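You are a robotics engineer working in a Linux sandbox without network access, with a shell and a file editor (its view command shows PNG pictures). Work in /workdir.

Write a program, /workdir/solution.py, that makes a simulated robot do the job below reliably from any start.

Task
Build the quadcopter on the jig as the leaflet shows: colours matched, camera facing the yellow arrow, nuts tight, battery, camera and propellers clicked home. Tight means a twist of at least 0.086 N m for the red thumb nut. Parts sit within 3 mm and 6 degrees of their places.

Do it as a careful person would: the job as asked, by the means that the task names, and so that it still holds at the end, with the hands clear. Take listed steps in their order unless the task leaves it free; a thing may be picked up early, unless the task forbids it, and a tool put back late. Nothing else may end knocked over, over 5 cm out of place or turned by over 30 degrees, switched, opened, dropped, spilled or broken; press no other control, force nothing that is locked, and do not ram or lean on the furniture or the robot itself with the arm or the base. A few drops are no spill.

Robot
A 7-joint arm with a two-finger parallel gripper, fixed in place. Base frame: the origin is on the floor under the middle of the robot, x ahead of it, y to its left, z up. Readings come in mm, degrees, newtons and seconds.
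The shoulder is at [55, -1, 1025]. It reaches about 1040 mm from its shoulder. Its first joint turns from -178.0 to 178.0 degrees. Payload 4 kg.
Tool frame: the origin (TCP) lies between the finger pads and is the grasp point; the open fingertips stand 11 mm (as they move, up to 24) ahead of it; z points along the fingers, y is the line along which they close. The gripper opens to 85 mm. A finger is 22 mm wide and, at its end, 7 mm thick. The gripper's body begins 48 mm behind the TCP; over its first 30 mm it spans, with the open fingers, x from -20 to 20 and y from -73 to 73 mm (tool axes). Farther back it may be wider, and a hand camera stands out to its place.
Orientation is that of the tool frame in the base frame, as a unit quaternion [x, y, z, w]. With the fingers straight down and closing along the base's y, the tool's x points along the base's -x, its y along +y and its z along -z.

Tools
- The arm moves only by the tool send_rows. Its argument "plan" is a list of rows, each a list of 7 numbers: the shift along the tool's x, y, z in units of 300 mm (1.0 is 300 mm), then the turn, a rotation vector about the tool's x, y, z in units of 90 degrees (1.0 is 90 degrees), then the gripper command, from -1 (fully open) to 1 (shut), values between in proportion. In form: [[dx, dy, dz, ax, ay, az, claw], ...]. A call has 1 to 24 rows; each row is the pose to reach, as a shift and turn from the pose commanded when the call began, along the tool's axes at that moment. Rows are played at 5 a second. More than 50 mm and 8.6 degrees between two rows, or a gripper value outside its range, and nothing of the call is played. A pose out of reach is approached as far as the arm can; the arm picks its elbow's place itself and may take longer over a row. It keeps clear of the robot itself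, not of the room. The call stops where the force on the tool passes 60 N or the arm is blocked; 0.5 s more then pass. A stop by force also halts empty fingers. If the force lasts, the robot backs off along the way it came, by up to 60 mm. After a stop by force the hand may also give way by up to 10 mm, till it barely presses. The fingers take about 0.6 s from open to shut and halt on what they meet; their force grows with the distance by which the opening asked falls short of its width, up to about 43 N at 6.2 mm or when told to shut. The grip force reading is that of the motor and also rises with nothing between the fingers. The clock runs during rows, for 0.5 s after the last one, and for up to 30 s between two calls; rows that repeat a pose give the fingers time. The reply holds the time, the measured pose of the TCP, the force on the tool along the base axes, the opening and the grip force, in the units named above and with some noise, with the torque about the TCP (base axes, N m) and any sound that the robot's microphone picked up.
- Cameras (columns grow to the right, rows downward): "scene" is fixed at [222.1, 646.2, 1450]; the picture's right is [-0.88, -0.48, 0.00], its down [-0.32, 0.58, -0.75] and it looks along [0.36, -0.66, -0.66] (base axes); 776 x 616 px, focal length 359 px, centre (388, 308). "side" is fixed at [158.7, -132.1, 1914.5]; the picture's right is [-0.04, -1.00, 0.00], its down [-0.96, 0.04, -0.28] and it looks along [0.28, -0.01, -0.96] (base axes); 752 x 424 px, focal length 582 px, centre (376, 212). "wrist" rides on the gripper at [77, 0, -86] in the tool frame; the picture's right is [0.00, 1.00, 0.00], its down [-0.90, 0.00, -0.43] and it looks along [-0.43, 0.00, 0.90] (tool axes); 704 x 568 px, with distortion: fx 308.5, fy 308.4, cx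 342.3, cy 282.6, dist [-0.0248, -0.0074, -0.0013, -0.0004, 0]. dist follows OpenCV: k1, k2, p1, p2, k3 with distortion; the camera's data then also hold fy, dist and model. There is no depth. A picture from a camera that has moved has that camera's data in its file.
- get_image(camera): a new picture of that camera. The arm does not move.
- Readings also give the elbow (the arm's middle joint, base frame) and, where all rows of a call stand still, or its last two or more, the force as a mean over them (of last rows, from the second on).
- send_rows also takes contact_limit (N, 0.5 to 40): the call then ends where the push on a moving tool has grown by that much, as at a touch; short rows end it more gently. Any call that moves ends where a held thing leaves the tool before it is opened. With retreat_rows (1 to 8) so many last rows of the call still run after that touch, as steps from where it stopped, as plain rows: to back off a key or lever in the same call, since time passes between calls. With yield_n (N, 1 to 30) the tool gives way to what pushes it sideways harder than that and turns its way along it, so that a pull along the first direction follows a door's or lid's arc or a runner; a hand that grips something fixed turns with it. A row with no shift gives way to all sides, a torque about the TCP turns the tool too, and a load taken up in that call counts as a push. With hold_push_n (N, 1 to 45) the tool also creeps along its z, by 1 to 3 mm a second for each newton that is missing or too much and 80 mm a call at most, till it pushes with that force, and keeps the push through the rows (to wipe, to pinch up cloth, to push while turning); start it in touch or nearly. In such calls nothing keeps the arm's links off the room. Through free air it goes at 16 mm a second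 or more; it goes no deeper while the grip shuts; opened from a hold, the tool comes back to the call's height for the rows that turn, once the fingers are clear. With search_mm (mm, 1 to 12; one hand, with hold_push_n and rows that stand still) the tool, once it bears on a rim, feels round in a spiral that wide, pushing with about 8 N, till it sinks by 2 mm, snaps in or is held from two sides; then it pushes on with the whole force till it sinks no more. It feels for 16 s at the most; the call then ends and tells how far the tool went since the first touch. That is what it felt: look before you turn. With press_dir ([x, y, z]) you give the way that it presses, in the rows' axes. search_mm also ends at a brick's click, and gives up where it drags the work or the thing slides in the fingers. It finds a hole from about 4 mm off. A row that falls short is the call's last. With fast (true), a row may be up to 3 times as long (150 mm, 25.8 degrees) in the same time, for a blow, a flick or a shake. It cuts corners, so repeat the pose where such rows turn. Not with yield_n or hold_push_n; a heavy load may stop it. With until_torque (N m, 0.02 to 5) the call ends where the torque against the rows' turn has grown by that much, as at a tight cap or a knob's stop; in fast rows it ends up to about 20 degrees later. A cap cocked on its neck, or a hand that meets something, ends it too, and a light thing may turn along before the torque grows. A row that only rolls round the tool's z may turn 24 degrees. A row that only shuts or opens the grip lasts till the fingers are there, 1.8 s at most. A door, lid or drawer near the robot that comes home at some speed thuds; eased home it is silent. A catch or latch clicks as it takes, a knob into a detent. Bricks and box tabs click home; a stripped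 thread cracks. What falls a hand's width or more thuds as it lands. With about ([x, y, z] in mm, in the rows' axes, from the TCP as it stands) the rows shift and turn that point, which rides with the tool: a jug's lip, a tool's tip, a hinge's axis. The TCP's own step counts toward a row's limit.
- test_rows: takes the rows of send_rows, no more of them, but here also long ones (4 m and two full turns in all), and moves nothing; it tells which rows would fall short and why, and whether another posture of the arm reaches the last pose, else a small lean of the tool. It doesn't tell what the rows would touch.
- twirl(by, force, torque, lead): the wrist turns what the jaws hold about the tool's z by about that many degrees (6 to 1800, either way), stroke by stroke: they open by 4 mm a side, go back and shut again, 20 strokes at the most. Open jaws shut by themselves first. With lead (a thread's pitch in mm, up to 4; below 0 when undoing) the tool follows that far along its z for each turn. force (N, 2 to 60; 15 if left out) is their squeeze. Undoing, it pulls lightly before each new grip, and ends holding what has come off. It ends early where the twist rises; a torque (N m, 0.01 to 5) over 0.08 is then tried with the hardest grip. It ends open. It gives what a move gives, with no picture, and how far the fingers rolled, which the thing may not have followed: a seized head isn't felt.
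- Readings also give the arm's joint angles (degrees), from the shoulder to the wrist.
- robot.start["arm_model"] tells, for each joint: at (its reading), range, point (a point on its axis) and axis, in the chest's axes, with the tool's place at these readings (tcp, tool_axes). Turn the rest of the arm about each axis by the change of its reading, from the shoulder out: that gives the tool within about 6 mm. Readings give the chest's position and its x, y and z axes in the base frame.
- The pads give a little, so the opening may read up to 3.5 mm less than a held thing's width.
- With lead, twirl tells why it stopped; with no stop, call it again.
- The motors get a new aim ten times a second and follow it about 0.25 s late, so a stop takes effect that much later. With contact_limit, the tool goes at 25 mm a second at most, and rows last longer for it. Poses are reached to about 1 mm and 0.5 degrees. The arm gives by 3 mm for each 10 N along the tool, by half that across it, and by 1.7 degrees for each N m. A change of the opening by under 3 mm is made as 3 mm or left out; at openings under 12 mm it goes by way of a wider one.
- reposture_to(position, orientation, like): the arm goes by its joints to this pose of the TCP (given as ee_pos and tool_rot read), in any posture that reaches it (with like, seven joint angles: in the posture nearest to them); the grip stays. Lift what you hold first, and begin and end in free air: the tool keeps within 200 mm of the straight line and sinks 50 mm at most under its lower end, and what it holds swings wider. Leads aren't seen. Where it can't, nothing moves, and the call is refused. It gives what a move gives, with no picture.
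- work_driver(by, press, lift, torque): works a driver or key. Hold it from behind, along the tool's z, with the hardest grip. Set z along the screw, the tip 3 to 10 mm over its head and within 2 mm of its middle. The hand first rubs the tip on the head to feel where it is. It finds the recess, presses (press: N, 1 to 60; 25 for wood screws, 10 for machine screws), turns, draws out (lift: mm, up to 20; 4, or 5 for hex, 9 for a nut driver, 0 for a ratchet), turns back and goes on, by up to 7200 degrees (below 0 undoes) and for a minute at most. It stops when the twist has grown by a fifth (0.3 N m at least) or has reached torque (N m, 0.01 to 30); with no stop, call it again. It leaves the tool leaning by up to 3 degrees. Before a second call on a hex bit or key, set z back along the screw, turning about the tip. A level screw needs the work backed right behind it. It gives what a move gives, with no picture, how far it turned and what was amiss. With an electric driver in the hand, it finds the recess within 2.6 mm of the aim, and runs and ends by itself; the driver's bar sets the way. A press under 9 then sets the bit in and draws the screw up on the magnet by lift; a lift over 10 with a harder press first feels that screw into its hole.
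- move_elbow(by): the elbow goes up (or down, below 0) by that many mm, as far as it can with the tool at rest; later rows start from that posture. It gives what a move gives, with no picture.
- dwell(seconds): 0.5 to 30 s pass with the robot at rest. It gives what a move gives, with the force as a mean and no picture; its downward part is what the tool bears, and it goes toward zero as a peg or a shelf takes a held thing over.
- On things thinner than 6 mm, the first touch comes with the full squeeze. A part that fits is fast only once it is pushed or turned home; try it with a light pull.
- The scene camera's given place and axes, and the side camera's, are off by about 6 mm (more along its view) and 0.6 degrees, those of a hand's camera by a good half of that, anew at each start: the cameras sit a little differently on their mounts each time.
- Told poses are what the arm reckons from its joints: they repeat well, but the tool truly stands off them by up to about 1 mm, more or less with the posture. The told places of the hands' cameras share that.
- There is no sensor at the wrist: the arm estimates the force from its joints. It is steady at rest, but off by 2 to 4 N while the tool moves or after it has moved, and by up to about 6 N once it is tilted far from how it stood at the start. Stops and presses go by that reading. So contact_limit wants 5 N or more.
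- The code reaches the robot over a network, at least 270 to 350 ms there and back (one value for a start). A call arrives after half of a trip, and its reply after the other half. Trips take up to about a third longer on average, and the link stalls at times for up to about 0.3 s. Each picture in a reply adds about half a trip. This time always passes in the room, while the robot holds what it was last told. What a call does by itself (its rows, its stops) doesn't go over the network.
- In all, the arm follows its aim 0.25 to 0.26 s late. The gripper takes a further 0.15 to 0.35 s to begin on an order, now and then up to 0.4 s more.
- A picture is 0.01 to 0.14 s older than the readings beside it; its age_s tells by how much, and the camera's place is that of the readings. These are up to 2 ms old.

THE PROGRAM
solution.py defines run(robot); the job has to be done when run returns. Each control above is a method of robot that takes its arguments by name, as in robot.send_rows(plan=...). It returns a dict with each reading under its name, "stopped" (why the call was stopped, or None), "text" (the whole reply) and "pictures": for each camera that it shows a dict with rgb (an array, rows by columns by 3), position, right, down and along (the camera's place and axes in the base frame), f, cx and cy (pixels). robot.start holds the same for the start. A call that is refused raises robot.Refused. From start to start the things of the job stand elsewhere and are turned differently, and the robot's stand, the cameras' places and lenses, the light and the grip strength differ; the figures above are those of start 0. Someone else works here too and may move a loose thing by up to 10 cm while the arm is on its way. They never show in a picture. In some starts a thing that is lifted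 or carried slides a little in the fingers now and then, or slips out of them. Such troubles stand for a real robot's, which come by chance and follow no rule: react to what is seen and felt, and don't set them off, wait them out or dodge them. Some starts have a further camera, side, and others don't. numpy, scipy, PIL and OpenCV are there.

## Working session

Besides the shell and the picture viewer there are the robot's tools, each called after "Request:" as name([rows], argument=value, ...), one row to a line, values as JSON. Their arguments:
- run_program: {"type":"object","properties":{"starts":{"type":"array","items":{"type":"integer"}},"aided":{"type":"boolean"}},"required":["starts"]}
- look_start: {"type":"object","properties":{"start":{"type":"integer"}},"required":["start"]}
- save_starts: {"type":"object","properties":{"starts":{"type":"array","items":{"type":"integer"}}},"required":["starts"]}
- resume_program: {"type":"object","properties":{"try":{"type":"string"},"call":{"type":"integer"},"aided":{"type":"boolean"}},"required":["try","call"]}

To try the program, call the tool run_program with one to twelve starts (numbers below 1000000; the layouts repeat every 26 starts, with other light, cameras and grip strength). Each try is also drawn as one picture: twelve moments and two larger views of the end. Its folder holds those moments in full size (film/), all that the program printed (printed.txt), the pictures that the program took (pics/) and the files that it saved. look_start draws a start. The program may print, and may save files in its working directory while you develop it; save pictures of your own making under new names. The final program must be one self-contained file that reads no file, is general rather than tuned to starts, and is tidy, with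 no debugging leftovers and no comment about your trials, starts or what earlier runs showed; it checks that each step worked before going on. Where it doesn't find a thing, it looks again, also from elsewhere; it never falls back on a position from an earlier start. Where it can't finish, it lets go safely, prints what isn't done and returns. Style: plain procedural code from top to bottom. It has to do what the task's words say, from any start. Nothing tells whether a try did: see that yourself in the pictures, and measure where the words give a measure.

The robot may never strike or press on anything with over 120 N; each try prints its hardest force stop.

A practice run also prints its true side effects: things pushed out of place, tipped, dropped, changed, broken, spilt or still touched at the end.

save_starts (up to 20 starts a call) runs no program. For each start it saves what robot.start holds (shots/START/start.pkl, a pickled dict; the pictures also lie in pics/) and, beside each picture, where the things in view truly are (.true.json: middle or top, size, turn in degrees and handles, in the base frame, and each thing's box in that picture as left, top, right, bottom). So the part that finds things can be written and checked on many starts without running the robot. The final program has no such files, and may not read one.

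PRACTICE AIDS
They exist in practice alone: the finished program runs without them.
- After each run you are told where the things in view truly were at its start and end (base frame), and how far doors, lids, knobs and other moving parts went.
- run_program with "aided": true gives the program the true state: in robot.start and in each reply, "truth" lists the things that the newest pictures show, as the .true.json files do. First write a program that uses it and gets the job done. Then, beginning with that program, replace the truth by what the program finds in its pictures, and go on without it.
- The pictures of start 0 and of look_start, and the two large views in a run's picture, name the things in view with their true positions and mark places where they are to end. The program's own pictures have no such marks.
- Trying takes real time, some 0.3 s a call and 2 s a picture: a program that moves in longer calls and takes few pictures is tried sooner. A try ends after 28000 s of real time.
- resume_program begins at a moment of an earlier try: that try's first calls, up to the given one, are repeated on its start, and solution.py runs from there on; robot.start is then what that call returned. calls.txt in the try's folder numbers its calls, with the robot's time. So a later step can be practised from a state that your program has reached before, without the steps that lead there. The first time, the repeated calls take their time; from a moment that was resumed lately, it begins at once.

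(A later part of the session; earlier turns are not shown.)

```bash
cd /workdir && cat src/g_looking.py src/h_planning.py
```

```text
# ---------------------------------------------------------------- looking

def mount_view(job, view):
    """Gives a picture its camera's place, and hides the hand and the leaflet in it."""
    view["pose"] = view["tool"] @ job.camera
    view["hidden"][:] = 0
    cover(view, view["hidden"], finger_solids(view["gap"]), inverse(job.camera), 4 if job.jig else 20)
    if job.leaflet:
        cover(view, view["hidden"], job.leaflet["kind"]["shape"]["solids"][:1], inverse(view["pose"]) @ job.leaflet["pose"], 4)
    return view


def look(job):
    view = make_view(job.robot.get_image(camera="wrist")["pictures"]["wrist"])
    view["gap"], view["tool"] = job.gap, pose(job.tool[:3, 3], view["told"][:3, :3] @ job.told_camera[:3, :3].T)
    log_view(job, view)  #D
    return mount_view(job, view)


def viewpoint(job, point, far, lean, yaw=0.0, aside=0.0):
    """The tool's pose, leaning away from the shoulder, that has the point in the free part of the picture."""
    hand = turn(z=heading(point - job.shoulder)) @ turn(y=-lean) @ turn(z=yaw) @ turn(x=180)
    return pose(point) @ hand @ pose(-apply(job.camera, (aside, -0.15 * far, far)))


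def look_from(job, poses):
    views = []
    for T in poses:
        travel(job, T)
        views.append(look(job))
    return views


def free_viewpoints(job, point, far, yaw=0.0, asides=(-55, 55)):
    """Places side by side from which the point can be seen, or none."""
    hand = hand_shape(round(job.gap))
    for more in (0, 40, 100):
        for lean in (12, 0, 25, -12, 38, 50):
            poses = [viewpoint(job, point, far + more, lean, yaw, aside) for aside in asides]
            if all(reachable(job, T) and lowest(hand, T) > TABLE + 50 and not in_the_way(hand, T, others(job), 15) for T in poses):
                return sorted(poses, key=lambda T: apart(T, job.aim)[0])
    return []


def look_at(job, point, far=175.0, yaw=0.0):
    set_gap(job, OPEN)
    return look_from(job, free_viewpoints(job, point, far, yaw))


def survey(job, offset_angle):
    """Pictures of the whole table in front of the robot, a far row and a near row."""
    def spot(radius, bearing):
        return apply(pose(job.shoulder * (1, 1, 0)) @ turn(z=bearing + offset_angle), (radius, 0, TABLE))

    far = [viewpoint(job, spot(630, bearing), 380, 30) for bearing in range(-52, 100, 24)]
    near = [viewpoint(job, spot(390, bearing), 350, 8) for bearing in range(84, -60, -33)]
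    poses = far + near if heading(job.aim[:3, 3]) < 20 else far[::-1] + near[::-1]
    return look_from(job, poses)


def calibrate(job, J):
    """Looks at the jig from all round, and fits its pose together with the camera's place on the hand."""
    stands = ((-125, 0), (-60, 0), (0, 32), (0, -8), (60, 0), (125, 0))
    poses = [viewpoint(job, J[:3, 3], 225, lean, yaw) for yaw, lean in stands]
    views = look_from(job, [T for T in poses if reachable(job, T, 0.5)])
    return fit_mount(job, J, views)


def fit_mount(job, J, views):
    def place(x, k):
        return inverse(nudged(views[k]["tool"], x[12 + 6 * k:18 + 6 * k]) @ nudged(job.camera, x[6:12])) @ nudged(J, x[:6])

    spread = [5, 5, 0.1, 0.02, 0.02, 2] + [3, 3, 3, 0.4, 0.4, 0.4] + [0.3, 0.3, 0.3, 0.04, 0.04, 0.04] * len(views)
    x, support, _ = fit_edges(job.kit["jig"]["shape"], views, place, spread, (14, 9, 5, 3, 2, 2))
    log("calibration", support, x[:12], np.abs(x[12:].reshape(-1, 6)).max(axis=0))  #D
    if support < 0.4:
        raise RuntimeError("the jig isn't seen well enough")
    job.camera = nudged(job.camera, x[6:12])
    return nudged(J, x[:6])


def find_bench(job, views):
    """The jig and the leaflet behind it."""
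    kind = job.kit["jig"]
    found = guesses(kind, kind["lies"], views, [], patch(np.eye(4), 150, 850, -650, 750, 6), 1)
    if not found or found[0][0] < 0.5:
        raise RuntimeError("the jig isn't seen")
    J = found[0][1]
    J, _ = fit_pose(kind, best_views(views, J[:3, 3], 3), J, (9, 9, 0.1, 0.01, 0.01, 4), (8, 5, 3))
    job.jig = {"name": "jig", "kind": kind, "pose": calibrate(job, J), "placed": True}
    job.things.append(job.jig)
    views = [mount_view(job, view) for view in views]
    kind = job.kit["leaflet"]
    facing = dict(kind["lies"][0], yaws=heading(J[:3, 0]) + np.arange(150, 211, 2))
    found = guesses(kind, [facing], views, [job.jig], patch(J, -350, 350, -480, -180, 7), 1)
    if not found or found[0][0] < 0.4:
        raise RuntimeError("the leaflet isn't seen")
    L = found[0][1]
    L, _ = fit_pose(kind, best_views(views, L[:3, 3], 3), L, (9, 9, 0.1, 0.01, 0.01, 4), (12, 8, 5, 3))
    job.leaflet = {"name": "leaflet", "kind": kind, "pose": L, "placed": True}
    job.things.append(job.leaflet)
    job.survey = [mount_view(job, view) for view in views]


def start_job(robot):
    start = robot.start
    joints = np.array(start["arm_model"]["point"]) + start["chest position"]
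    job = SimpleNamespace(robot=robot, kit=make_kit(), things=[], jig=None, leaflet=None, survey=[], held=None, in_hand=None,
                          claw=-1.0, clicked=False, shoulder=np.r_[joints[0, :2], joints[1, 2]])
    take_in(job, start)
    job.aim = job.tool
    job.camera = job.told_camera = inverse(job.tool) @ make_view(start["pictures"]["wrist"])["told"]
    return job
# ---------------------------------------------------------------- choosing a grip

HOVER = 40.0
FITS = ((9.0, 2.5, 0.0), (5.0, 0.5, 2.0))  # how much wider the fingers open, room beside them, cost


def askew(grip):
    """The grip as it stands before the fingers shut."""
    return dict(grip, tool=grip["skew"] @ grip["tool"])


def clash(thing, grip, P, obstacles):
    """What is in the hand's way when it takes or leaves the thing at pose P: a thing, "table" or None."""
    tool = P @ grip["tool"]
    wide, shut = hand_shape(round(min(grip["open"], OPEN)), grip["room"]), hand_shape(round(grip["gap"]), grip["room"])
    if lowest(shut, tool) < TABLE + 0.7:
        return "table"
    for shape, T, more in ((wide, tool, [dict(thing, pose=P)]), (shut, tool, []), (wide, tool @ shift(z=-15), []),
                           (wide, tool @ shift(z=-HOVER), []), (shut, lifted(tool, 25), [])):
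        hit = in_the_way(shape, T, more + obstacles, 0.7)
        if hit:
            return hit
    return None


def over_it(thing, P, obstacles, heights, room):
    """A loose thing that is in the way when the thing goes straight up from P."""
    loose = [t for t in obstacles if not t["placed"]]
    return next(filter(None, (in_the_way(thing["kind"]["shape"], lifted(P, h), loose, room) for h in heights)), None)


def wood_risk(job, thing, grip, maps):
    """The cost of fingertips that go down over the wooden racks and rests."""
    half, reach = grip["open"] / 2, tip_reach(grip["gap"])
    tips = [(x, side * y, reach) for x in (-12, 0, 12) for y in (grip["gap"] / 2 + 1, half + 8) for side in (-1, 1)]
    points = apply(thing["pose"] @ grip["tool"], tips)
    risky = (points[:, 2] < TABLE + 18.5) & (np.abs(apply(inverse(job.jig["pose"]), points)[:, :2]).max(axis=1) > 126)
    for view, values in maps:
        risky &= ~(sample(values, project(view, apply(inverse(view["pose"]), points))) < 0.5)
    lie = levelled(thing["kind"], thing["pose"])[1]
    under = apply(lie["pose"] @ grip["tool"], tips)[:, 2] < 0.3
    return 3.0 * risky.any() + 4.0 * (risky & under).any()


def plan_grip(job, thing, goals, obstacles, steepest=56.0):
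    """The best grip that suits both where the thing lies and one of the goals, with that goal; or None."""
    grips, P = thing["kind"]["grips"], thing["pose"]
    held = np.array([grip["tool"] for grip in grips])
    tools = [P @ np.array([grip["skew"] for grip in grips]) @ held] + [goal @ held for goal in goals]
    leans = np.degrees(np.arccos(np.clip([-T[:, 2, 2] for T in tools], -1, 1)))
    costs = [grip["cost"] + 4 * thing["tried"].count(tuple(grip["centre"])) for grip in grips] + leans[0] / 30 + leans[1:] / 12
    costs[(leans[0] > 56) | (leans[1:] > steepest)] = np.inf
    maps = [(view, paint_map(view, "wood")) for view in thing["views"]]

    @functools.lru_cache(maxsize=None)
    def strain(place, index):
        T = tools[place][index]
        if not all(reachable(job, U) for U in (T, T @ shift(z=-HOVER))) or not reachable(job, lifted(T, 30), 0.5):
            return np.inf
        return (joints_for(job, T)[0][6] / 150) ** 2

    def variant(index, fit, back):
        grip = grips[index]
        return dict(grip, tool=grip["tool"] @ shift(z=-back), open=grip["gap"] + fit[0], room=fit[1])

    @functools.lru_cache(maxsize=None)
    def taking(*choice):
        grip = askew(variant(*choice))
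        return np.inf if clash(thing, grip, P, obstacles) else wood_risk(job, thing, grip, maps)

    best, least, budget = None, np.inf, 1500
    for g, index in zip(*np.unravel_index(np.argsort(costs, axis=None), costs.shape)):
        if costs[g, index] >= least or budget < 0:
            break
        bite = grips[index]["bite"]
        backs = np.linspace(0, bite - max(2.0, 0.45 * bite), 7)
        if strain(0, index) == np.inf or taking(index, FITS[1], backs[-1]) == np.inf or strain(g + 1, index) == np.inf:
            continue
        budget -= 1
        if clash(thing, variant(index, FITS[1], backs[-1]), goals[g], obstacles):
            continue
        for fit, back in itertools.product(FITS, backs):
            cost = costs[g, index] + strain(0, index) + strain(g + 1, index) + fit[2] + 3 * back / bite
            if cost < least and cost + taking(index, fit, back) < least and not clash(thing, variant(index, fit, back), goals[g], obstacles):
                best, least = (variant(index, fit, back), goals[g]), cost + taking(index, fit, back)
    log("plan", thing["name"], least, budget, best and (best[0]["centre"], best[0]["room"], round(lean_of(P @ askew(best[0])["tool"])), round(lean_of(best[1] @ best[0]["tool"])), round(apart(best[0]["skew"], UPRIGHT)[1])))  #D
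    return best


def parking_places(job, thing, lie):
    """Poses on bare table, well within reach, for a thing that has to be put down."""
    points = patch(job.jig["pose"], -600, 600, -400, 300, 6)
    bare = shown(job.survey, [paint_map(view, "white") for view in job.survey], points) > 0.7
    taken = [apply(t["pose"], t["kind"]["shape"]["rim"]) for t in others(job, thing)]
    tree = cKDTree(np.vstack([points[~bare]] + taken)[:, :2])
    shape = thing["kind"]["shape"]
    spots = points[bare]
    room = tree.query(spots[:, :2])[0]
    radius = np.linalg.norm((spots - job.shoulder)[:, :2], axis=1)
    costs = (np.linalg.norm(spots - thing["pose"][:3, 3], axis=1) / 6 + np.linalg.norm(spots - job.jig["pose"][:3, 3], axis=1) / 8
             + 3 * np.maximum(0.5 * shape["radius"] + 50 - room, 0) + np.maximum(np.abs(radius - 500) - 100, 0))
    places = []
    for _ in range(4):
        spot = spots[costs.argmin()]
        costs[np.linalg.norm(spots - spot, axis=1) < 70] = np.inf
        poses = [pose(spot) @ turn(z=yaw) @ lie["pose"] for yaw in range(0, 360, 20)]
        places += [T for T in poses if tree.query(apply(T, shape["corners"])[:, :2])[0].min() > 12]
    return places
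```

```bash
cd /workdir && cat src/i_handling.py src/j_job.py
```

```text
# ---------------------------------------------------------------- keeping track of the loose things

SURE, SEEN = 0.5, 0.3  # shares of a thing's outline that lie on edges in the pictures


def around(point, half, pitch=3.0):
    return patch(pose(point), -half, half, -half, half, pitch)


def find(job, thing, views, area, expected=(), any_way=False):
    """Things lie upright, except for those that are at ease on their sides; once dropped, they lie any way on anything."""
    kind = dict(thing["kind"], heights=(0, 9, 18, 27, 36)) if thing["dropped"] else thing["kind"]
    lies = kind["lies"][:None if any_way or thing["dropped"] or thing["name"] in ("camera", "nut") else 1]
    return locate(kind, views, others(job, thing), area, lies, expected)


def take_stock(job):
    """Finds all loose parts in the pictures of the whole table."""
    area = patch(job.jig["pose"], -590, 590, -360, 215, 3.5)
    loose = [thing for thing in job.things if not thing["placed"]]
    for thing in loose:
        thing["pose"] = None
    for thing in loose:
        T, support = find(job, thing, job.survey, area)
        log("stock", thing["name"], support, T is not None and T[:3, 3])  #D
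        if support > SEEN:
            thing["pose"] = T


def next_part(job, name):
    """The loose part of this kind that lies nearest to the jig. Looks over the table again if none is known."""
    for offset_angle in (12, -6, None):
        known = [thing for thing in others(job) if thing["name"] == name and not thing["placed"]]
        if known:
            return min(known, key=lambda thing: apart(thing["pose"], job.jig["pose"])[0] * (not thing["dropped"]))
        if offset_angle is not None:
            set_gap(job, OPEN)
            job.survey = survey(job, offset_angle)
            take_stock(job)
    raise LookupError(f"no {name} is to be seen")


def check_neighbours(job, thing, views):
    for other in others(job, thing):
        seeing = best_views(views, other["pose"][:3, 3], 3)
        if not other["placed"] and apart(other["pose"], thing["pose"])[0] < 150 and len(seeing) > 1:
            T, support = refine(other["kind"], seeing, other["pose"], others(job, other))
            if support < SEEN:
                T, support = find(job, other, views, around(other["pose"][:3, 3], 130))
            if support > SURE + 0.1:
                other["pose"] = T


def inspect(job, thing):
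    """Measures where a loose thing lies from close by, and looks farther round if it isn't there."""
    for far, yaw, half in ((175, 0, 130), (175, 70, 130), (290, -60, 230), (175, 0, 130)):
        point = thing["pose"][:3, 3]
        views = look_at(job, point, far + thing["kind"]["shape"]["radius"] / 3, yaw)
        if not views:
            continue
        T, support = find(job, thing, views, around(point, 15, 2.0), [thing["pose"]])
        if support < SURE + 0.1:
            T, support = find(job, thing, views, around(point, half), [T] if support else [], True)
        log("inspect", thing["name"], support, T is not None and (offset(T, thing["pose"])[:3], T[:3, 3], T[:3, 2]))  #D
        if support > SURE:
            shifted = apart(T, thing["pose"])[0]
            thing["pose"], thing["views"] = T, views
            if shifted < 45 and far < 200:
                check_neighbours(job, thing, views)
                return
    thing["pose"] = None
    raise RuntimeError(f"the {thing['name']} isn't where it was")


# ---------------------------------------------------------------- taking and putting down

def pick_up(job, thing, grip):
    kind, taking = thing["kind"], askew(grip)["tool"]
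    travel(job, thing["pose"] @ taking @ shift(z=-HOVER))
    view, rest = look(job), others(job, thing)
    T, _ = refine(kind, thing["views"] + [view], thing["pose"], rest, (3, 2, 2))
    here, support = fit_pose(kind, [view], T, (1, 1, 0.2, 0.05, 0.05, 1), (5, 3, 2), rest)
    log("hover", thing["name"], support, offset(T, thing["pose"]), offset(here, T))  #D
    if support < SEEN or apart(here, thing["pose"])[0] > 3:
        thing["tried"].append(tuple(grip["centre"]))
        raise RuntimeError(f"the {thing['name']} has moved")
    thing["pose"] = here
    at = lifted(here @ taking, max(TABLE + 0.6 - lowest(hand_shape(round(grip["gap"])), here @ taking), 0))
    set_gap(job, grip["open"])
    move(job, at @ shift(z=-HOVER + 2))
    short = feel_to(job, at)
    if job.reply["stopped"]:
        move(job, job.aim @ shift(z=-0.6))
    if short < 1.2:
        set_gap(job, 0)
    log("grip", thing["name"], short, job.gap, grip["gap"], offset(job.tool, at))  #D
    if short >= 1.2 or not -4 < job.gap - grip["gap"] < 3:
        thing["tried"].append(tuple(grip["centre"]))
        let_go(job, max(job.gap + 5, grip["open"]))
        raise RuntimeError(f"no grip on the {thing['name']}")
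    in_hand = inverse(job.tool) @ here @ grip["skew"]
    job.held, job.grip, job.in_hand = thing, grip, shift(y=-apply(in_hand, grip["centre"])[1]) @ in_hand
    if feel_to(job, lifted(job.aim, 14), 15) > 4:
        thing["tried"].append(tuple(grip["centre"]))
        let_go(job, grip["open"])
        raise RuntimeError(f"the {thing['name']} is caught")
    move(job, lifted(job.aim, 16))


def let_go(job, gap):
    """Opens the fingers and draws them back."""
    if job.held:
        job.held["pose"] = job.tool @ job.in_hand
        job.held = None
    set_gap(job, gap)
    move(job, job.aim @ shift(z=-HOVER))


def see_in_hand(job, view):
    """Measures how the thing sits in the fingers, and returns how well the picture bears that out."""
    shape, before = job.held["kind"]["shape"], job.in_hand
    pivot = pose(apply(before, job.grip["centre"]))
    camera = inverse(job.camera)

    def slid(x):
        return nudged(pivot, x) @ inverse(pivot) @ before

    def fit(spread, spans):
        x, support, _ = fit_edges(shape, [view], lambda x, k: camera @ slid(x), spread, spans)
        log("in hand", job.held["name"], support, x)  #D
        return x, support

    x, support = fit((0.15, 0.15, 0.05, 0.05, 0.1, 0.1), (4, 3, 2))
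    free_x, free_support = fit((3, 0.2, 3, 0.3, 5, 0.5), (14, 8, 4, 2, 2))
    if free_support > support + 0.08:
        x, support = free_x, free_support
    job.in_hand = slid(x)
    return support


def put_down(job, goal):
    """Sets the held thing down on the table."""
    travel(job, lifted(goal @ inverse(job.in_hand), 25))
    see_in_hand(job, look(job))
    at = goal @ inverse(job.in_hand)
    move(job, lifted(at, 20))
    feel_to(job, lifted(at, -1.5))
    ease_off(job)
    let_go(job, job.grip["open"])


def park(job):
    """Sets the held thing down on bare table, the way up that it is."""
    thing, now = job.held, job.tool @ job.in_hand
    thing["pose"] = now
    for goal in sorted(parking_places(job, thing, levelled(thing["kind"], now)[1]), key=lambda T: apart(T, now)[1]):
        tool = goal @ inverse(job.in_hand)
        if reachable(job, tool) and reachable(job, lifted(tool, HOVER)):
            if not in_the_way(hand_shape(round(job.grip["open"])), tool, others(job, thing), 2):
                return put_down(job, goal)
    feel_to(job, lifted(job.aim, TABLE - lowest(thing["kind"]["shape"], now)))
    thing["dropped"] = True
    let_go(job, job.grip["open"])


def set_aside(job, thing, depth=0):
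    """Puts a thing on bare table, as near to upright as one grip allows."""
    for lie in sorted(thing["kind"]["lies"], key=lambda lie: -lie["pose"][2, 2]):
        if lie["pose"][2, 2] >= thing["pose"][2, 2] - 0.4:
            goal = take(job, thing, parking_places(job, thing, lie), depth)
            if goal is not None:
                return put_down(job, goal)
    raise RuntimeError(f"there is no way to move the {thing['name']}")


def take(job, thing, goals, depth=0, steepest=56.0):
    """Picks a thing up so that it can go to one of the goals, and returns that goal; None if no grip suits."""
    rest = others(job, thing)
    plan = plan_grip(job, thing, goals, rest, steepest) if goals else None
    blocker = over_it(thing, thing["pose"], rest, (4, 9, 15, 22, 30), -1.0)
    if goals and not plan:
        alone = plan_grip(job, thing, goals, [t for t in rest if t["placed"]], steepest)
        if not alone:
            return None
        blocker = blocker or clash(thing, askew(alone[0]), thing["pose"], rest) or clash(thing, *alone, rest)
    elif plan:
        blocker = blocker or over_it(thing, plan[1], rest, (0, 10, 20), 3.0)
    if blocker and depth < 2:
        inspect(job, blocker)
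        set_aside(job, blocker, depth + 1)
        raise RuntimeError(f"the {blocker['name']} was in the way")
    if not plan:
        return None
    pick_up(job, thing, plan[0])
    return plan[1]
# ---------------------------------------------------------------- fitting the parts

TWIST = 0.18  # N m, twice what counts as tight
PITCH = 0.8  # mm, the studs' thread


def line_up(job, base, seat):
    """Holds the thing over its seat, sees how both really stand, and returns the tool's pose for the seat."""
    travel(job, lifted(base["pose"] @ seat @ inverse(job.in_hand), job.held["kind"]["entry"] + 12))
    view = look(job)
    see_in_hand(job, view)
    blockers = others(job, base, job.held) + [dict(job.held, pose=view["tool"] @ job.in_hand)]
    B, support = fit_pose(base["kind"], [view], base["pose"], (0.3, 0.3, 0.05, 0.005, 0.005, 0.05), (4, 3, 2), blockers)
    log("base", base["name"], support, offset(B, base["pose"]))  #D
    return B @ seat @ inverse(job.in_hand)


def lower_onto(job, base, seat):
    """Lowers the held thing until it rests where it should, feeling round for the way in where it doesn't."""
    kind = job.held["kind"]
    job.clicked = False
    for attempt in range(4):
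        at = line_up(job, base, seat)
        move(job, lifted(at, kind["entry"] + 4))
        feel_to(job, lifted(at, -2))
        log("lowered", job.held["name"], offset(job.tool, at))  #D
        if attempt and job.tool[2, 3] - at[2, 3] > kind["proud"] + 2:
            press(job, 9, search_mm=3)
            ease_off(job)
            log("searched", job.held["name"], offset(job.tool, at))  #D
        if job.clicked or job.tool[2, 3] - at[2, 3] < kind["proud"] + 2:
            return
        ease_off(job)
        move(job, lifted(job.aim, at[2, 3] - job.aim[2, 3] + kind["entry"] + 12))
    raise RuntimeError(f"the {job.held['name']} doesn't go in")


def click_home(job):
    """Presses ever harder until it clicks."""
    for force in (12, 22, 33, 45):
        if not job.clicked:
            press(job, force)
    ease_off(job)


def over_nut(job, point, gap):
    """The upright tool with its fingertips at this point, and most of the last joint's turn ahead of it."""
    poses = [pose(point) @ turn(z=yaw) @ turn(x=180) @ shift(z=-tip_reach(gap)) for yaw in range(0, 360, 10)]
    return min(poses, key=lambda T: abs(joints_for(job, T)[0][6] - 75))


def screw_home(job, goal):
    """Twirls the nut in the fingers down its stud, with the fingertips just above the deck's walls."""
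    nut, turned = job.held, 0.0
    point = np.r_[(job.tool @ job.in_hand)[:2, 3], goal[2, 3] + 3.8]
    job.held, nut["pose"] = None, goal
    set_gap(job, 28)
    for _ in range(5):
        play(job, sweep(job, job.aim, over_nut(job, point, 17)))
        reply = take_in(job, job.robot.twirl(by=720, force=15, torque=TWIST, lead=PITCH / 2))
        job.aim, turned = job.tool, turned + reply["fingers rolled"]
        job.claw = 1 - 2 * job.gap / OPEN
        if "twist" in (reply["stopped"] or ""):
            break
    log("twirled", turned, reply["stopped"])  #D
    move(job, job.aim @ shift(z=-HOVER))
    return "twist" in (reply["stopped"] or "")


def sits(job, thing, goal):
    """Looks whether a part is in its place, and notes how it stands there."""
    views, rest = look_at(job, goal[:3, 3]), others(job, thing)
    T, support = refine(thing["kind"], views, goal, rest)
    level, _ = fit_pose(thing["kind"], views, goal, (1, 1, 0.02, 0.005, 0.005, 1), (4, 3, 2), rest)
    log("seated", thing["name"], support, offset(T, goal), offset(level, goal))  #D
    off = offset(T, goal)
    tilt, yaw = np.linalg.norm(off[3:5]), abs(off[5]) * (thing["name"] != "nut")
    fine = support > SEEN and np.linalg.norm(off[:3]) < 2.5 and tilt < 5 and yaw < 5
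    thing["pose"] = level if fine else T
    return fine


def recover(job):
    """Leaves the hand empty and clear of the work."""
    for _ in range(2):
        try:
            ease_off(job)
            if job.held:
                park(job)
            play(job, line(job.aim, raised(job, job.aim, TABLE + 60)))
            return
        except (RuntimeError, job.robot.Refused) as trouble:
            print("While letting go:", trouble)


def fit_part(job, name, base, seat):
    """Brings a part of this kind to its seat, given in the frame of the part that bears it, and makes it fast."""
    turns = [turn(z=angle) for angle in range(0, 360, max(job.kit[name]["period"], 30))]
    for _ in range(12):
        try:
            thing = next_part(job, name)
            inspect(job, thing)
            goal = take(job, thing, [base["pose"] @ seat @ T for T in turns], 0, 21.0 if name == "nut" else 56.0)
            if goal is None:
                set_aside(job, thing)
                continue
            lower_onto(job, base, inverse(base["pose"]) @ goal)
            fast = True
            if name == "nut":
                fast = screw_home(job, goal)
            else:
                if thing["kind"]["proud"]:
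                    click_home(job)
                    fast = job.clicked
                ease_off(job)
                let_go(job, job.grip["open"])
            thing["placed"] = (sits(job, thing, goal) or job.clicked) and fast
            if thing["placed"]:
                return thing
            thing["dropped"] = True
            raise RuntimeError(f"the {name} isn't home")
        except (RuntimeError, job.robot.Refused) as trouble:
            print("Trying again:", trouble)
            log("TROUBLE", trouble)  #D
            recover(job)
    raise LookupError(f"the {name} can't be fitted")


# ---------------------------------------------------------------- the job

PARTS = (("green propeller", 2), ("orange propeller", 2), ("green arm", 2), ("orange arm", 2), ("battery", 1),
         ("nut", 4), ("deck", 1), ("plate", 1), ("camera", 1))
COLOURS = ("green", "orange") * 2


def set_up(job):
    find_bench(job, survey(job, 0))
    job.things += [{"name": name, "kind": job.kit[name], "pose": None, "placed": False, "dropped": False, "tried": [], "views": []}
                   for name, count in PARTS for _ in range(count)]
    take_stock(job)


def build(job):
    plate = fit_part(job, "plate", job.jig, shift(z=10))
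    if plate["pose"][:3, 1] @ job.jig["pose"][:3, 1] < 0:
        plate["pose"] = plate["pose"] @ turn(z=180)
    arms = [fit_part(job, colour + " arm", plate, turn(z=angle) @ shift(76, 0, 3)) for angle, colour in zip(CORNERS, COLOURS)]
    deck = fit_part(job, "deck", plate, shift(z=8))
    for angle in CORNERS:
        fit_part(job, "nut", deck, turn(z=angle) @ shift(STUD_RADIUS, 0, 10))
    fit_part(job, "battery", deck, shift(0, -12, 16.1))
    fit_part(job, "camera", deck, shift(0, 55, 17.4))
    for arm, colour in zip(arms, COLOURS):
        fit_part(job, colour + " propeller", arm, shift(MOTOR_X, 0, 27.4))


def run(robot):
    job = start_job(robot)
    try:
        set_up(job)
        build(job)
        print("The quadcopter is built.")
    except (RuntimeError, LookupError, robot.Refused) as trouble:
        print(f"Not done: {trouble}. Not fitted:", ", ".join(thing["name"] for thing in job.things if not thing["placed"]))
    recover(job)
```

```bash
cd /workdir && cat build.py sub.py dev/hooks.py dev/lg.py dev/show.py dev/offline.py dev/t_plan.py; ls dev runs; nproc; free -g
```

```text
import glob,sys,re
final='final' in sys.argv[1:]
text='\n\n'.join(open(f).read() for f in sorted(glob.glob('/workdir/src/*.py')))
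if final:
    text=''.join(l for l in text.splitlines(True) if not l.rstrip().endswith('#D'))
else:
    text+='\n\n'+open('/workdir/dev/hooks.py').read()
    for f in sys.argv[1:]: text+='\n\n'+open(f).read()
open('/workdir/solution.py','w').write(text)
compile(text,'solution.py','exec'); print(text.count('\n'),'lines')
def sub(f,a,b,n=1):
    f=__import__('glob').glob('/workdir/src/'+f+'_*.py')[0] if len(f)==1 else f
    s=open(f).read(); assert s.count(a)>=1,('missing',f,a); assert n==0 or s.count(a)==n,('count',s.count(a),f,a); open(f,'w').write(s.replace(a,b))
# dev-only helpers, appended to solution.py by build.py
import pickle, time, traceback, os
np.set_printoptions(precision=2, suppress=True, linewidth=220)
_LOG = {}
def log(*a):
    if 'f' not in _LOG: _LOG['f'] = open('log.txt', 'w')
    print(*[round(float(x), 2) if isinstance(x, (float, np.floating)) else x for x in a], file=_LOG['f'], flush=True)
_STD = ('stopped','text','clock','ee_pos','tool_rot','contact_force','moment','finger_gap','gripper_force','joint angles','elbow',"joints allow a turn about the tool's z of",'chest position','chest axes','pictures','arm_model','truth')
def log_reply(job, r):
    import sys
    f = sys._getframe(2); names = []
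    while f and len(names) < 3: names.append(f.f_code.co_name); f = f.f_back
    _LOG['n'] = _LOG.get('n', -1) + 1
    log('   .', _LOG['n'], '<'.join(n for n in names if n != 'play'), r['clock'], r['ee_pos'], 'F', r['contact_force'], 'gap', r['finger_gap'], r['gripper_force'], 'q', [round(q) for q in r['joint angles']], (r.get('stopped') or '').replace('the force on the tool changed by as much as was asked; the commanded pose now lies on the row\'s line, as far along as the tool got','touch'), {k: v for k, v in r.items() if k not in _STD and k != 'mean force' and not k.startswith(('stopped','out of reach','stops so'))} or '')
def log_view(job, view):
    _LOG['n'] += 1; view['n'] = _LOG['n']
    _LOG.setdefault('views', {})[view['n']] = dict(gap=view['gap'], tool=view['tool'], things=[(t['name'], t['pose'], t.get('placed')) for t in job.things], held=job.held and job.held['name'], in_hand=job.in_hand)
    log('   pic', view['n']); dump(job)
def dump(job):
    pickle.dump(dict(camera=job.camera, told_camera=job.told_camera, shoulder=job.shoulder, views=_LOG.get('views'), things=[(t['name'], t['pose'], t.get('placed')) for t in job.things]), open('state.pkl', 'wb'))
DEBUG = []
def save_job(job, name):
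    d = dict(vars(job)); d.pop('robot'); d.pop('kit'); d['n'] = _LOG['n']
    d['survey'] = [dict(v, rgb=np.float16(v['rgb']), paints={}) for v in job.survey]
    for t in job.things: t['views'] = []
    pickle.dump(d, open(name + '.job', 'wb')); log('SAVED', name, _LOG['n'])
def load_job(robot, path):
    import glob
    d = pickle.load(open(glob.glob('/workdir/runs/' + path + '.job')[0], 'rb')); job = SimpleNamespace(robot=robot, kit=make_kit(), **d)
    for v in job.survey: v['rgb'] = np.float32(v['rgb'])
    for t in job.things: t['kind'] = job.kit[t['name']]
    _LOG['n'] = 0; job.clicked = False
    return job
import sys,re,glob
# lg.py RUN START [from to] : whole log between call numbers, else the summary lines
f=glob.glob(f'/workdir/runs/{sys.argv[1]}_start{sys.argv[2]}/log.txt')[0]
a,b=(int(sys.argv[3]),int(sys.argv[4])) if len(sys.argv)>4 else (0,10**9)
full=len(sys.argv)>4 and len(sys.argv)==5; pat=sys.argv[-1] if len(sys.argv) in(4,6) else None
n=0
for l in open(f):
    m=re.match(r'   (\.|pic) (\d+)',l)
    if m: n=int(m.group(2))
    if not a<=n<=b: continue
    l=re.sub(r'array\(|np\.float64\(','',l.strip()); l=re.sub(r' +',' ',l).replace('[ ','[').replace(', ',' ')
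    l=re.sub(r'(\.\d)\d+',r'\1',l) if not m and not re.match(r'(in hand|stock|inspect|hover|seated|base)',l) else l
    l=re.sub(r"\{'stops so.*|the force on the tool changed by.*",'',l)
    if m:
        if full or (pat and re.search(pat,l)): print(l[:190])
    elif not pat or re.search(pat,l): print(n,l[:150])
# show.py RUN START n1 n2 ... : pictures with the believed outlines -> view/a.png
import sys; sys.path.insert(0,'/workdir/dev')
from offline import *
job=load(sys.argv[1],sys.argv[2]); a=sys.argv[3:]; raw='raw' in a; box=None; cols=3
for x in a:
    if x.startswith('box='): box=tuple(map(int,x[4:].split(',')))
    if x.startswith('c='): cols=int(x[2:])
ims=[]
for n in [int(x) for x in a if x.isdigit()]:
    v=pic(job,n); cam=inverse(v['pose'])
    items=[(t['kind']['shape'],cam@t['pose']) for t in v['things'] if t['pose'] is not None and t['name'] not in('jig','leaflet') and not (t['name']==v['held'] and not t['placed']) and np.linalg.norm((cam@t['pose'])[:3,3])<300]
    if v['held']: items.append((KIT[v['held']]['shape'],inverse(job.camera)@v['in_hand']))
    b=box or (0,0,704,568)
    im=draw(v,[] if raw else items,1300/cols/(b[2]-b[0]),box=b); cv2.putText(im,str(n),(4,16),0,0.6,(0,0,255),2); ims.append(im)
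mont(ims,'view/a.png',cols)
from devfit import *
from truths import truth
KIT=make_kit()
def load(run,s=None):
    d=glob.glob(f'/workdir/runs/{run}_start{"*" if s is None else s}')[0]; st=pickle.load(open(d+'/state.pkl','rb'))
    job=SimpleNamespace(kit=KIT,things=[],jig=None,leaflet=None,survey=[],held=None,in_hand=None,claw=-1.0,gap=85.,shoulder=st['shoulder'],camera=st['camera'],told_camera=st['told_camera'],dir=d,st=st)
    for n,P,pl in st['things']:
        if n in('jig','leaflet'): t=dict(name=n,kind=KIT[n],pose=P,placed=True); setattr(job,n,t); job.things.append(t)
    return job
def pic(job,n):
    v=make_view(load_pic(sorted(glob.glob(f'{job.dir}/pics/*_wrist.png'),key=lambda f:int(f.split('/')[-1].split('_')[0]))[list(job.st['views']).index(n)-len(job.st['views'])])); v.update(job.st['views'][n]); v['n']=n
    v['tool']=pose(v['tool'][:3,3],v['told'][:3,:3]@job.told_camera[:3,:3].T)
    v['things']=[dict(name=a,kind=KIT[a],pose=P,placed=pl) for a,P,pl in v['things']]
    return mount_view(job,v)
def pics(job): return [pic(job,n) for n in job.st['views']]
def plain(v): return (np.clip(v['rgb'][...,::-1]*0.8,0,1)*255).astype(np.uint8)
from offline import *
SEAT={'plate':shift(z=10),'deck':shift(z=18),'battery':shift(0,-12,34.1),'camera':shift(0,55,35.4)}
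for s in map(int,sys.argv[1:]):
    job=load('008',s); job.survey=pics(job)[:11]; J=job.jig['pose']; print('START',s)
    for n,P in pickle.load(open(f'dev/things_{s}.pkl','rb'))[2:]: job.things.append(dict(name=n,kind=KIT[n],pose=P,placed=False,tried=[],dropped=False,views=best_views(job.survey,P[:3,3],2)))
    C=list(zip(CORNERS,('green','orange')*2))
    steps=[('plate',SEAT['plate'])]+[(c+' arm',turn(z=a)@shift(76,0,13)) for a,c in C]+[('deck',SEAT['deck'])]+[('nut',turn(z=a)@shift(42.43,0,28)) for a,c in C]+[(n,SEAT[n]) for n in('battery','camera')]+[(c+' propeller',turn(z=a)@shift(120,0,40.4)) for a,c in C]
    for n,seat in steps:
        t=[t for t in job.things if t['name']==n and not t['placed']][0]; t0=time.time()
        rest=others(job,t); plan=plan_grip(job,t,[J@x for x in seats(n,seat)],rest,1 if n=='nut' else 56)
        b=[over_it(t,t['pose'],rest,(4,9,15,22,30),-1),over_it(t,J@seat,rest,(0,10,20),3)]
        if any(b): print('    blockers',[x and x['name'] for x in b])
        if not plan: plan_grip(job,t,parking_places(job,t,t['kind']['lies'][0]),rest)
        if time.time()-t0>3: print('    time',time.time()-t0)
        t['pose']=J@seat; t['placed']=True
dev:
__pycache__
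deck005.npy
devfit.py
explore.py
hooks.py
inh.py
io_.py
jig005.npy
jig_1.npy
jig_10.npy
jig_14.npy
jig_15.npy
jig_20.npy
jig_22.npy
jig_24.npy
jig_3.npy
jig_5.npy
jig_7.npy
jig_8.npy
jig_9.npy
lg.py
m_common.py
m_hand.py
m_jig.py
m_leaf.py
m_parts.py
m_plate.py
mount005.npy
offline.py
ortho.py
plate005.npy
r_bat.py
r_first.py
r_nut.py
r_nut2.py
r_nut3.py
r_nutlook.py
r_survey.py
show.py
t_bias.py
t_env.py
t_find.py
t_loc.py
t_maps.py
t_plan.py
t_prop.py
things_0.pkl
things_10.pkl
things_14.pkl
things_15.pkl
things_16.pkl
things_25.pkl
things_4.pkl
things_9.pkl

runs:
003_start0
004_start0
005_start0
006_start1
006_start10
006_start14
006_start15
006_start20
006_start22
006_start24
006_start3
006_start5
006_start7
006_start8
006_start9
007_start0
008_start0
008_start1
008_start10
008_start14
008_start15
008_start16
008_start24
008_start25
008_start4
008_start9
009_start0
010_start0
011_start15
011_start24
012_start0
013_start0
014_start0
015_start0
016_start0
017_start0
017_start1
017_start15
017_start24
2
               total        used        free      shared  buff/cache   available
Mem:               3           0           3           0           0           3
Swap:              0           0           0
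```

```bash
cd /workdir && ls runs/017_start0 && cat runs/017_start0/printed.txt && python dev/lg.py 017 0 | cut -c1-130 | head -150
```

```text
calls.txt
film
film.png
log.txt
pics
printed.txt
solution.py
state.pkl
Trying again: the green arm slipped out of the fingers
Trying again: the green arm isn't home
Trying again: the green arm has moved
The quadcopter is built.
44 calibration 0.8 [-4.3 -2.0 0.0 0. -0. -0.0 -1.0 0.4 0.9 -0.4 -0.3 0.0] [0.3 0.1 0.2 0.0 0.0 0.0]
44 stock green propeller 0.99 [617.49 -489.42 762.7 ]
44 stock green propeller 0.92 [479.66 -595.59 763.27]
44 stock orange propeller 0.99 [571.64 -524.75 762.6 ]
44 stock orange propeller 0.97 [525.56 -560.1 762.78]
44 stock green arm 0.98 [378.78 98.03 739.67]
44 stock green arm 0.93 [309.71 -139.74 738.65]
44 stock orange arm 0.85 [460.23 365.21 738.46]
44 stock orange arm 0.83 [617.05 5.22 739.23]
44 stock battery 0.87 [618.01 -186.16 752.52]
44 stock nut 0.96 [349.66 5.29 746.63]
44 stock nut 0.93 [354.63 332.49 747.06]
44 stock nut 0.87 [623.84 170.82 746.38]
44 stock nut 0.86 [411.04 -56.83 755.6 ]
44 stock deck 0.79 [614.79 -320.73 752.05]
44 stock plate 0.75 [504.38 -300.38 754.15]
44 stock camera 0.77 [509.98 124.24 750.56]
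51 inspect plate 0.64 ([-0.18 -0.46 0.17]) [504.2  -300.83 754.32]) [-0.01 0.08 1. ]))
51 plan plate 0.3 1498 ((0 0 1.5) 2.5 5 0 0)
54 hover plate 0.64 [-0.01 0.17 0.19 -0.21 0.1 0.02] [-0.05 0.07 0.13 0. -0. 0.07]
58 grip plate -0.2 49.2 50.3 [0.0 0.2 0.4 -0.1 -0.3 -0.0]
62 in hand plate 0.8 [-0.12 0.18 -0.03 0. -0.06 0. ]
62 in hand plate 0.8 [-0.1 0.22 -0.4 0.23 0.02 0.01]
62 base jig 0.71 [0.52 -0.48 0.01 -0. -0. -0.01]
64 lowered plate [0.1 -0.3 0.5 -0.3 0.1 0.2]
71 seated plate 0.68 [0.76 -0.72 0.91 -0. 0. 0.17] [0.74 -0.93 0. -0. 0. 0.11]
76 inspect green arm 0.92 ([0.37 0.23 1.86]) [310.08 -139.51 740.51]) [0. -0. 1.]))
76 plan green arm 1.8 1480 ((4 0 2.5) 2.5 5 5 0)
79 hover green arm 0.92 [0.06 0.13 0.03 0. 0. -0.1 ] [-0. 0.52 -0.13 0. 0. 0.02]
83 grip green arm -0.4 14.0 13.8 [0.0 -0.2 1.1 0.0 0.0 0.0]
85 TROUBLE the green arm slipped out of the fingers
92 inspect green arm 0.9 ([9.87 2.09 -0.75]) [319.67 -136.69 739.26]) [0. -0. 1.]))
92 plan green arm 2.2 1475 ((44.0 0 17.9) 2.5 0 0 0)
94 hover green arm 0.84 [0. -0.13 0.02 -0. -0. 0.03] [0.05 -0.16 0.11 0. 0. 0.03]
98 grip green arm 0.0 28.0 28 [-0.3 0.3 0.1 0.1 0.0 0.2]
103 in hand green arm 0.18 [0.03 0.01 0. -0. -0. 0. ]
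103 in hand green arm 0.44 [1.98 0.06 1.41 -0.1 -12.18 0.71]
103 base plate 0.66 [0.22 0.71 0.01 0. -0. 0.01]
105 lowered green arm [0. 0.4 1.8 -0.3 -0.0 -0.1 ]
112 seated green arm 0.41 [-1.07 2.94 2.14 -0. 0. 0.52] [-0.13 0.71 0. -0. -0. -0.03]
112 TROUBLE the green arm isn't home
118 inspect green arm 0.41 ([-0.06 0.03 -0.83]) [405.54 -89.06 763.37]) [0. -0. 1.]))
124 inspect green arm 0.51 ([-0.8  -3.66 5.31]) [404.8  -92.75 769.51]) [-0.11 0.06 0.99]))
124 plan green arm 0.3 1498 ((4 0 2.5) 2.5 7 0 0)
126 hover green arm 0.53 [1.01 0.1 3.8 -4.26 -1.11 1.39] [-0.16 0.11 0.01 -0. 0. 0.06]
126 TROUBLE the green arm has moved
132 inspect green arm 0.56 ([0.85 0.11 3.18]) [405.65 -92.63 772.69]) [-0.12 0.13 0.98]))
132 plan green arm 2.0 1487 ((44.0 0 17.9) 2.5 10 0 0)
134 hover green arm 0.55 [0. 0.11 -0.15 0.11 -0.1 -0.02] [0.07 0.09 0.01 0. -0. 0.02]
138 grip green arm -0.4 28.0 28 [0.0 -0.0 -0.3 0.0 0.1 -0.1]
142 in hand green arm 0.52 [-0.14 0.15 -0.01 -0.01 0.01 0.05]
142 in hand green arm 0.52 [-0.03 0.09 -0.28 -0.06 0.8 0.58]
142 base plate 0.87 [-0.06 0.13 0. -0. 0. 0.01]
144 lowered green arm [0.5 -0.0 0.4 -0.0 0.0 0.0]
151 seated green arm 0.52 [0.61 0.18 0.49 -0. 0. 0.06] [0.49 0.29 0. -0. 0. 0.23]
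156 inspect orange arm 0.77 ([0.12 -0.47 -0.28]) [617.17 4.75 738.95]) [-0. -0. 1.]))
156 plan orange arm 1.4 1487 ((4 0 2.5) 2.5 0 0 0)
158 hover orange arm 0.69 [-0.11 -0.25 -0.73 0. -0. -0.1 ] [-0.14 -0.25 0.06 0. 0. 0.12]
162 grip orange arm -0.3 14.0 13.8 [-0.2 0.0 -0.2 -0.0 0.1 0.1]
166 in hand orange arm 0.49 [0. 0.08 -0. 0. 0. 0.03]
166 in hand orange arm 0.55 [-0.83 0.12 -1.02 0.01 -0.1 0.01]
166 base plate 0.56 [-0.46 -0.02 0.01 -0. 0. -0.01]
168 lowered orange arm [-0.2 0.4 -0.5 0.1 0.1 0.1]
176 seated orange arm 0.57 [-0.15 0.82 1.2 -0. 0. 0.17] [-0.35 0.63 0. -0. 0. 0.14]
181 inspect green arm 0.91 ([-0.14 -0.3  -0.33]) [378.64 97.73 739.35]) [0. -0. 1.]))
181 plan green arm 2.4 1467 ((44.0 0 17.9) 2.5 0 0 0)
183 hover green arm 0.92 [-0.11 0.03 0.24 -0. 0. -0.01] [-0.03 0.02 0.07 0. 0. -0.03]
187 grip green arm -0.6 26.8 28 [0.2 0.2 -0.4 -0.1 -0.0 0.0]
192 in hand green arm 0.79 [0.01 0.11 -0. -0.01 -0.01 0.08]
192 in hand green arm 0.81 [0.09 0.14 -0.31 -0.07 0.13 0.14]
192 base plate 0.72 [-0.55 0.21 0.01 0. 0. -0.02]
194 lowered green arm [-0.0 -0.0 0.1 0.0 0.1 0.2 ]
202 seated green arm 0.69 [-0.74 -0.02 0.27 -0. 0. 0.27] [-0.73 -0.07 0. -0. -0. 0.33]
207 inspect orange arm 0.92 ([0.49 -0.35 2.11]) [460.71 364.86 740.57]) [0. -0. 1.]))
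207 plan orange arm 1.0 1493 ((4 0 2.5) 2.5 0 0 0)
209 hover orange arm 0.93 [0.03 -0.04 -0.38 -0. 0. -0. ] [0.03 0.03 -0.17 0. 0. 0.02]
213 grip orange arm 0.0 14.0 13.8 [-0.5 -0.1 0.5 0.0 -0.1 0.2]
219 in hand orange arm 0.57 [0. 0.04 -0. 0. -0.01 -0.01]
219 in hand orange arm 0.62 [-0.29 0.1 1.44 0.01 1.34 -0.14]
219 base plate 0.73 [-0.01 0.12 0.01 0. -0. -0.03]
221 lowered orange arm [-0.0 0.2 0.8 0.0 0.0 -0.3]
229 seated orange arm 0.53 [0.33 0.62 0.67 -0. 0. 0.1 ] [0.27 0.64 0. -0. 0. -0.03]
234 inspect deck 0.81 ([-0.24 -0.34 0.9 ]) [614.81 -321.28 752.25]) [0.29 0.  0.96]))
234 plan deck 2.0 1498 ((0 0 7.5) 2.5 20 10 0)
238 hover deck 0.82 [0.08 -0.06 0.37 0.03 0.01 0.02] [0.1 -0.05 0.17 0. -0.01 0.01]
242 grip deck -0.5 36.4 36.8 [0.7 0.0 0.7 0.1 -0.2 0.0]
247 in hand deck 0.55 [0.06 0.21 0. -0.01 0. -0. ]
247 in hand deck 0.54 [0.14 0.22 0.14 -0.26 0.36 0. ]
247 base plate 0.88 [-0.27 -0.12 0. 0. -0. -0. ]
249 lowered deck [0.7 0.2 1.2 -0.0 -0.0 0.1]
256 seated deck 0.53 [0.25 0.15 0.61 -0. 0. 0.36] [0.26 0.11 0.01 -0. -0. 0.3 ]
261 inspect nut 0.78 ([0.2  0.3  -0.48]) [410.65 -56.7  755.35]) [0. -0. 1.]))
261 plan nut 2.0 1426 ((0 0 2.3) 0.5 0 0 0)
263 hover nut 0.91 [0.12 -0.16 -0.15 -0. -0. -0.48] [0.11 -0.13 -0.01 0. -0. 0. ]
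267 grip nut 0.0 18.0 17.4 [0.2 -0.2 0.3 -0. 0. 0.0]
271 in hand nut 0.96 [-0.04 0.04 -0. 0. 0. 0. ]
271 in hand nut 1.0 [-0.82 0.07 0.81 0.01 0.99 -0. ]
271 base deck 0.49 [0.14 0.23 0.02 0. -0. 0.02]
273 lowered nut [0.0 0.1 4.9 -0.1 0.0 0.1]
285 twirled 2162.0 the twist at the wrist rose to the torque asked for
291 seated nut 0.84 [-0.52 0.56 0.04 -0. 0. -0.08] [-0.48 0.53 0. -0. 0. -0. ]
296 inspect nut 0.82 ([0.16 -0.11 0.46]) [349.58 5.2  746.95]) [-0. -0. 1.]))
296 plan nut 1.0 870 ((0 0 2.3) 2.5 0 0 0)
298 hover nut 0.98 [-0.01 0.07 -0.53 -0. -0. -0.42] [-0.05 -0.01 -0. 0. -0. 0. ]
302 grip nut 0.0 16.8 17.4 [0.2 0.0 0.0 -0. 0. -0.2]
306 in hand nut 0.73 [0.01 0.01 0. 0. 0. 0. ]
306 in hand nut 0.77 [-0.18 0.02 0.4 0. -0.01 -0. ]
306 base deck 0.48 [-0.25 0.44 0.01 -0. -0. 0.03]
308 lowered nut [-0.3 0.4 4.9 -0.0 0.1 -0.1]
320 twirled 2178.0 the twist at the wrist rose to the torque asked for
326 seated nut 0.91 [-1.5 0.71 0.1 -0. 0. -0.77] [-1.46 0.69 0. -0. -0. -0.06]
331 inspect nut 0.87 ([0.71 -0.6  1.05]) [624.55 170.22 747.44]) [-0. 0. 1.]))
331 plan nut 0.0 1290 ((0 0 2.3) 2.5 0 0 0)
333 hover nut 0.98 [0.11 -0.32 -0.97 -1.56 0.09 0.33] [0.19 -0.15 -0.01 0. 0. 0.01]
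337 grip nut -0.2 16.8 17.4 [-0.1 0.0 -0.0 0.1 0.0 -0.0]
341 in hand nut 0.38 [-0.04 0. -0. 0. 0. -0. ]
341 in hand nut 0.95 [-1.17 0.08 0.55 0.02 1.26 -0. ]
341 base deck 0.17 [-0. 0.12 0. -0. 0. -0. ]
343 lowered nut [0.1 0.6 8.3 -0.1 -0.2 -0.0]
346 in hand nut 1.0 [-0.02 0.04 -0. 0. -0. -0. ]
346 in hand nut 1.0 [-0.48 0.04 0.76 0.01 0.94 -0. ]
346 base deck 0.17 [-0.02 0.15 0. -0. 0. -0. ]
348 lowered nut [0.3 -0.5 8.1 0.2 -0.1 -0.0]
349 searched nut [-1.4 0.6 3.8 -0.2 1.0 -0.0]
361 twirled 2168.0 the twist at the wrist rose to the torque asked for
367 seated nut 0.88 [-1.59 0.9 -0.14 -0. 0. -0.16] [-1.43 0.83 -0. -0. -0. -0.01]
372 inspect nut 0.99 ([0.47 0.12 -0.58]) [355.1  332.62 746.48]) [-0. 0. 1.]))
372 plan nut 0.0 1280 ((0 0 2.3) 2.5 0 0 0)
374 hover nut 0.87 [0.4 -0.25 -0.46 -1.22 -1.63 0.34] [0.3 -0.06 -0. 0. 0. 0.03]
378 grip nut -0.5 18.0 17.4 [-0.3 -0.4 -0.5 -0.0 -0.3 -0.0]
382 in hand nut 0.26 [-0.03 -0.01 -0. -0. 0. 0. ]
382 in hand nut 0.91 [-1.04 0.05 0.35 0.01 1.67 -0. ]
382 base deck 0.27 [0.02 0.13 -0. -0. -0. 0. ]
384 lowered nut [-0.9 0.2 4.2 -0.1 0.1 0.1]
396 twirled 2172.0 the twist at the wrist rose to the torque asked for
402 seated nut 0.84 [-1.39 0.66 -1.09 -0. 0. -0.47] [-1.39 0.39 -0. -0. -0. -0.01]
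407 inspect battery 0.76 ([-0.4  -0.59 -0.16]) [617.14 -186.76 753.12]) [0.06 0.03 1. ]))
407 plan battery 1.5 1488 ((0 0 0) 2.5 4 0 0)
410 hover battery 0.79 [0.02 0.01 0.33 0.32 0.04 0.15] [0.04 0.06 0.06 0. -0. 0.04]
414 grip battery -0.5 30.4 29.4 [0.0 0.1 -0.1 0.1 -0.1 0.1]
418 in hand battery 0.48 [-0.04 0.04 -0. 0. -0.01 -0. ]
418 in hand battery 0.59 [-0.47 0.13 0.08 0.11 -0.74 -0.38]
418 base deck 0.28 [-0.41 0.3 0. 0. -0. 0.01]
420 lowered battery [0.2 -0.4 2.8 -0.0 -0.1 0.0]
429 seated battery 0.7 [-0.43 0.86 0.81 -0. 0. -0.11] [-0.49 0.95 0. -0. 0. -0.11]
434 inspect camera 0.95 ([-1.45 -0.1  -1.87]) [510.46 123.76 749.72]) [0.18 0.98 -0. ]))
434 plan camera 8.3 1495 ((0 4.1 5.1) 2.5 40 50 0)
438 hover camera 0.93 [0.08 -0.23 0.5 -0. -0. 0.2 ] [0.1 -0.08 -0.03 -0. -0. 0.16]
442 grip camera -0.0 28.4 28.3 [-0.1 -0.4 0.8 -0.1 -0.1 0.1]
446 in hand camera 0.36 [-0.01 0.01 -0. -0. -0. 0. ]
```

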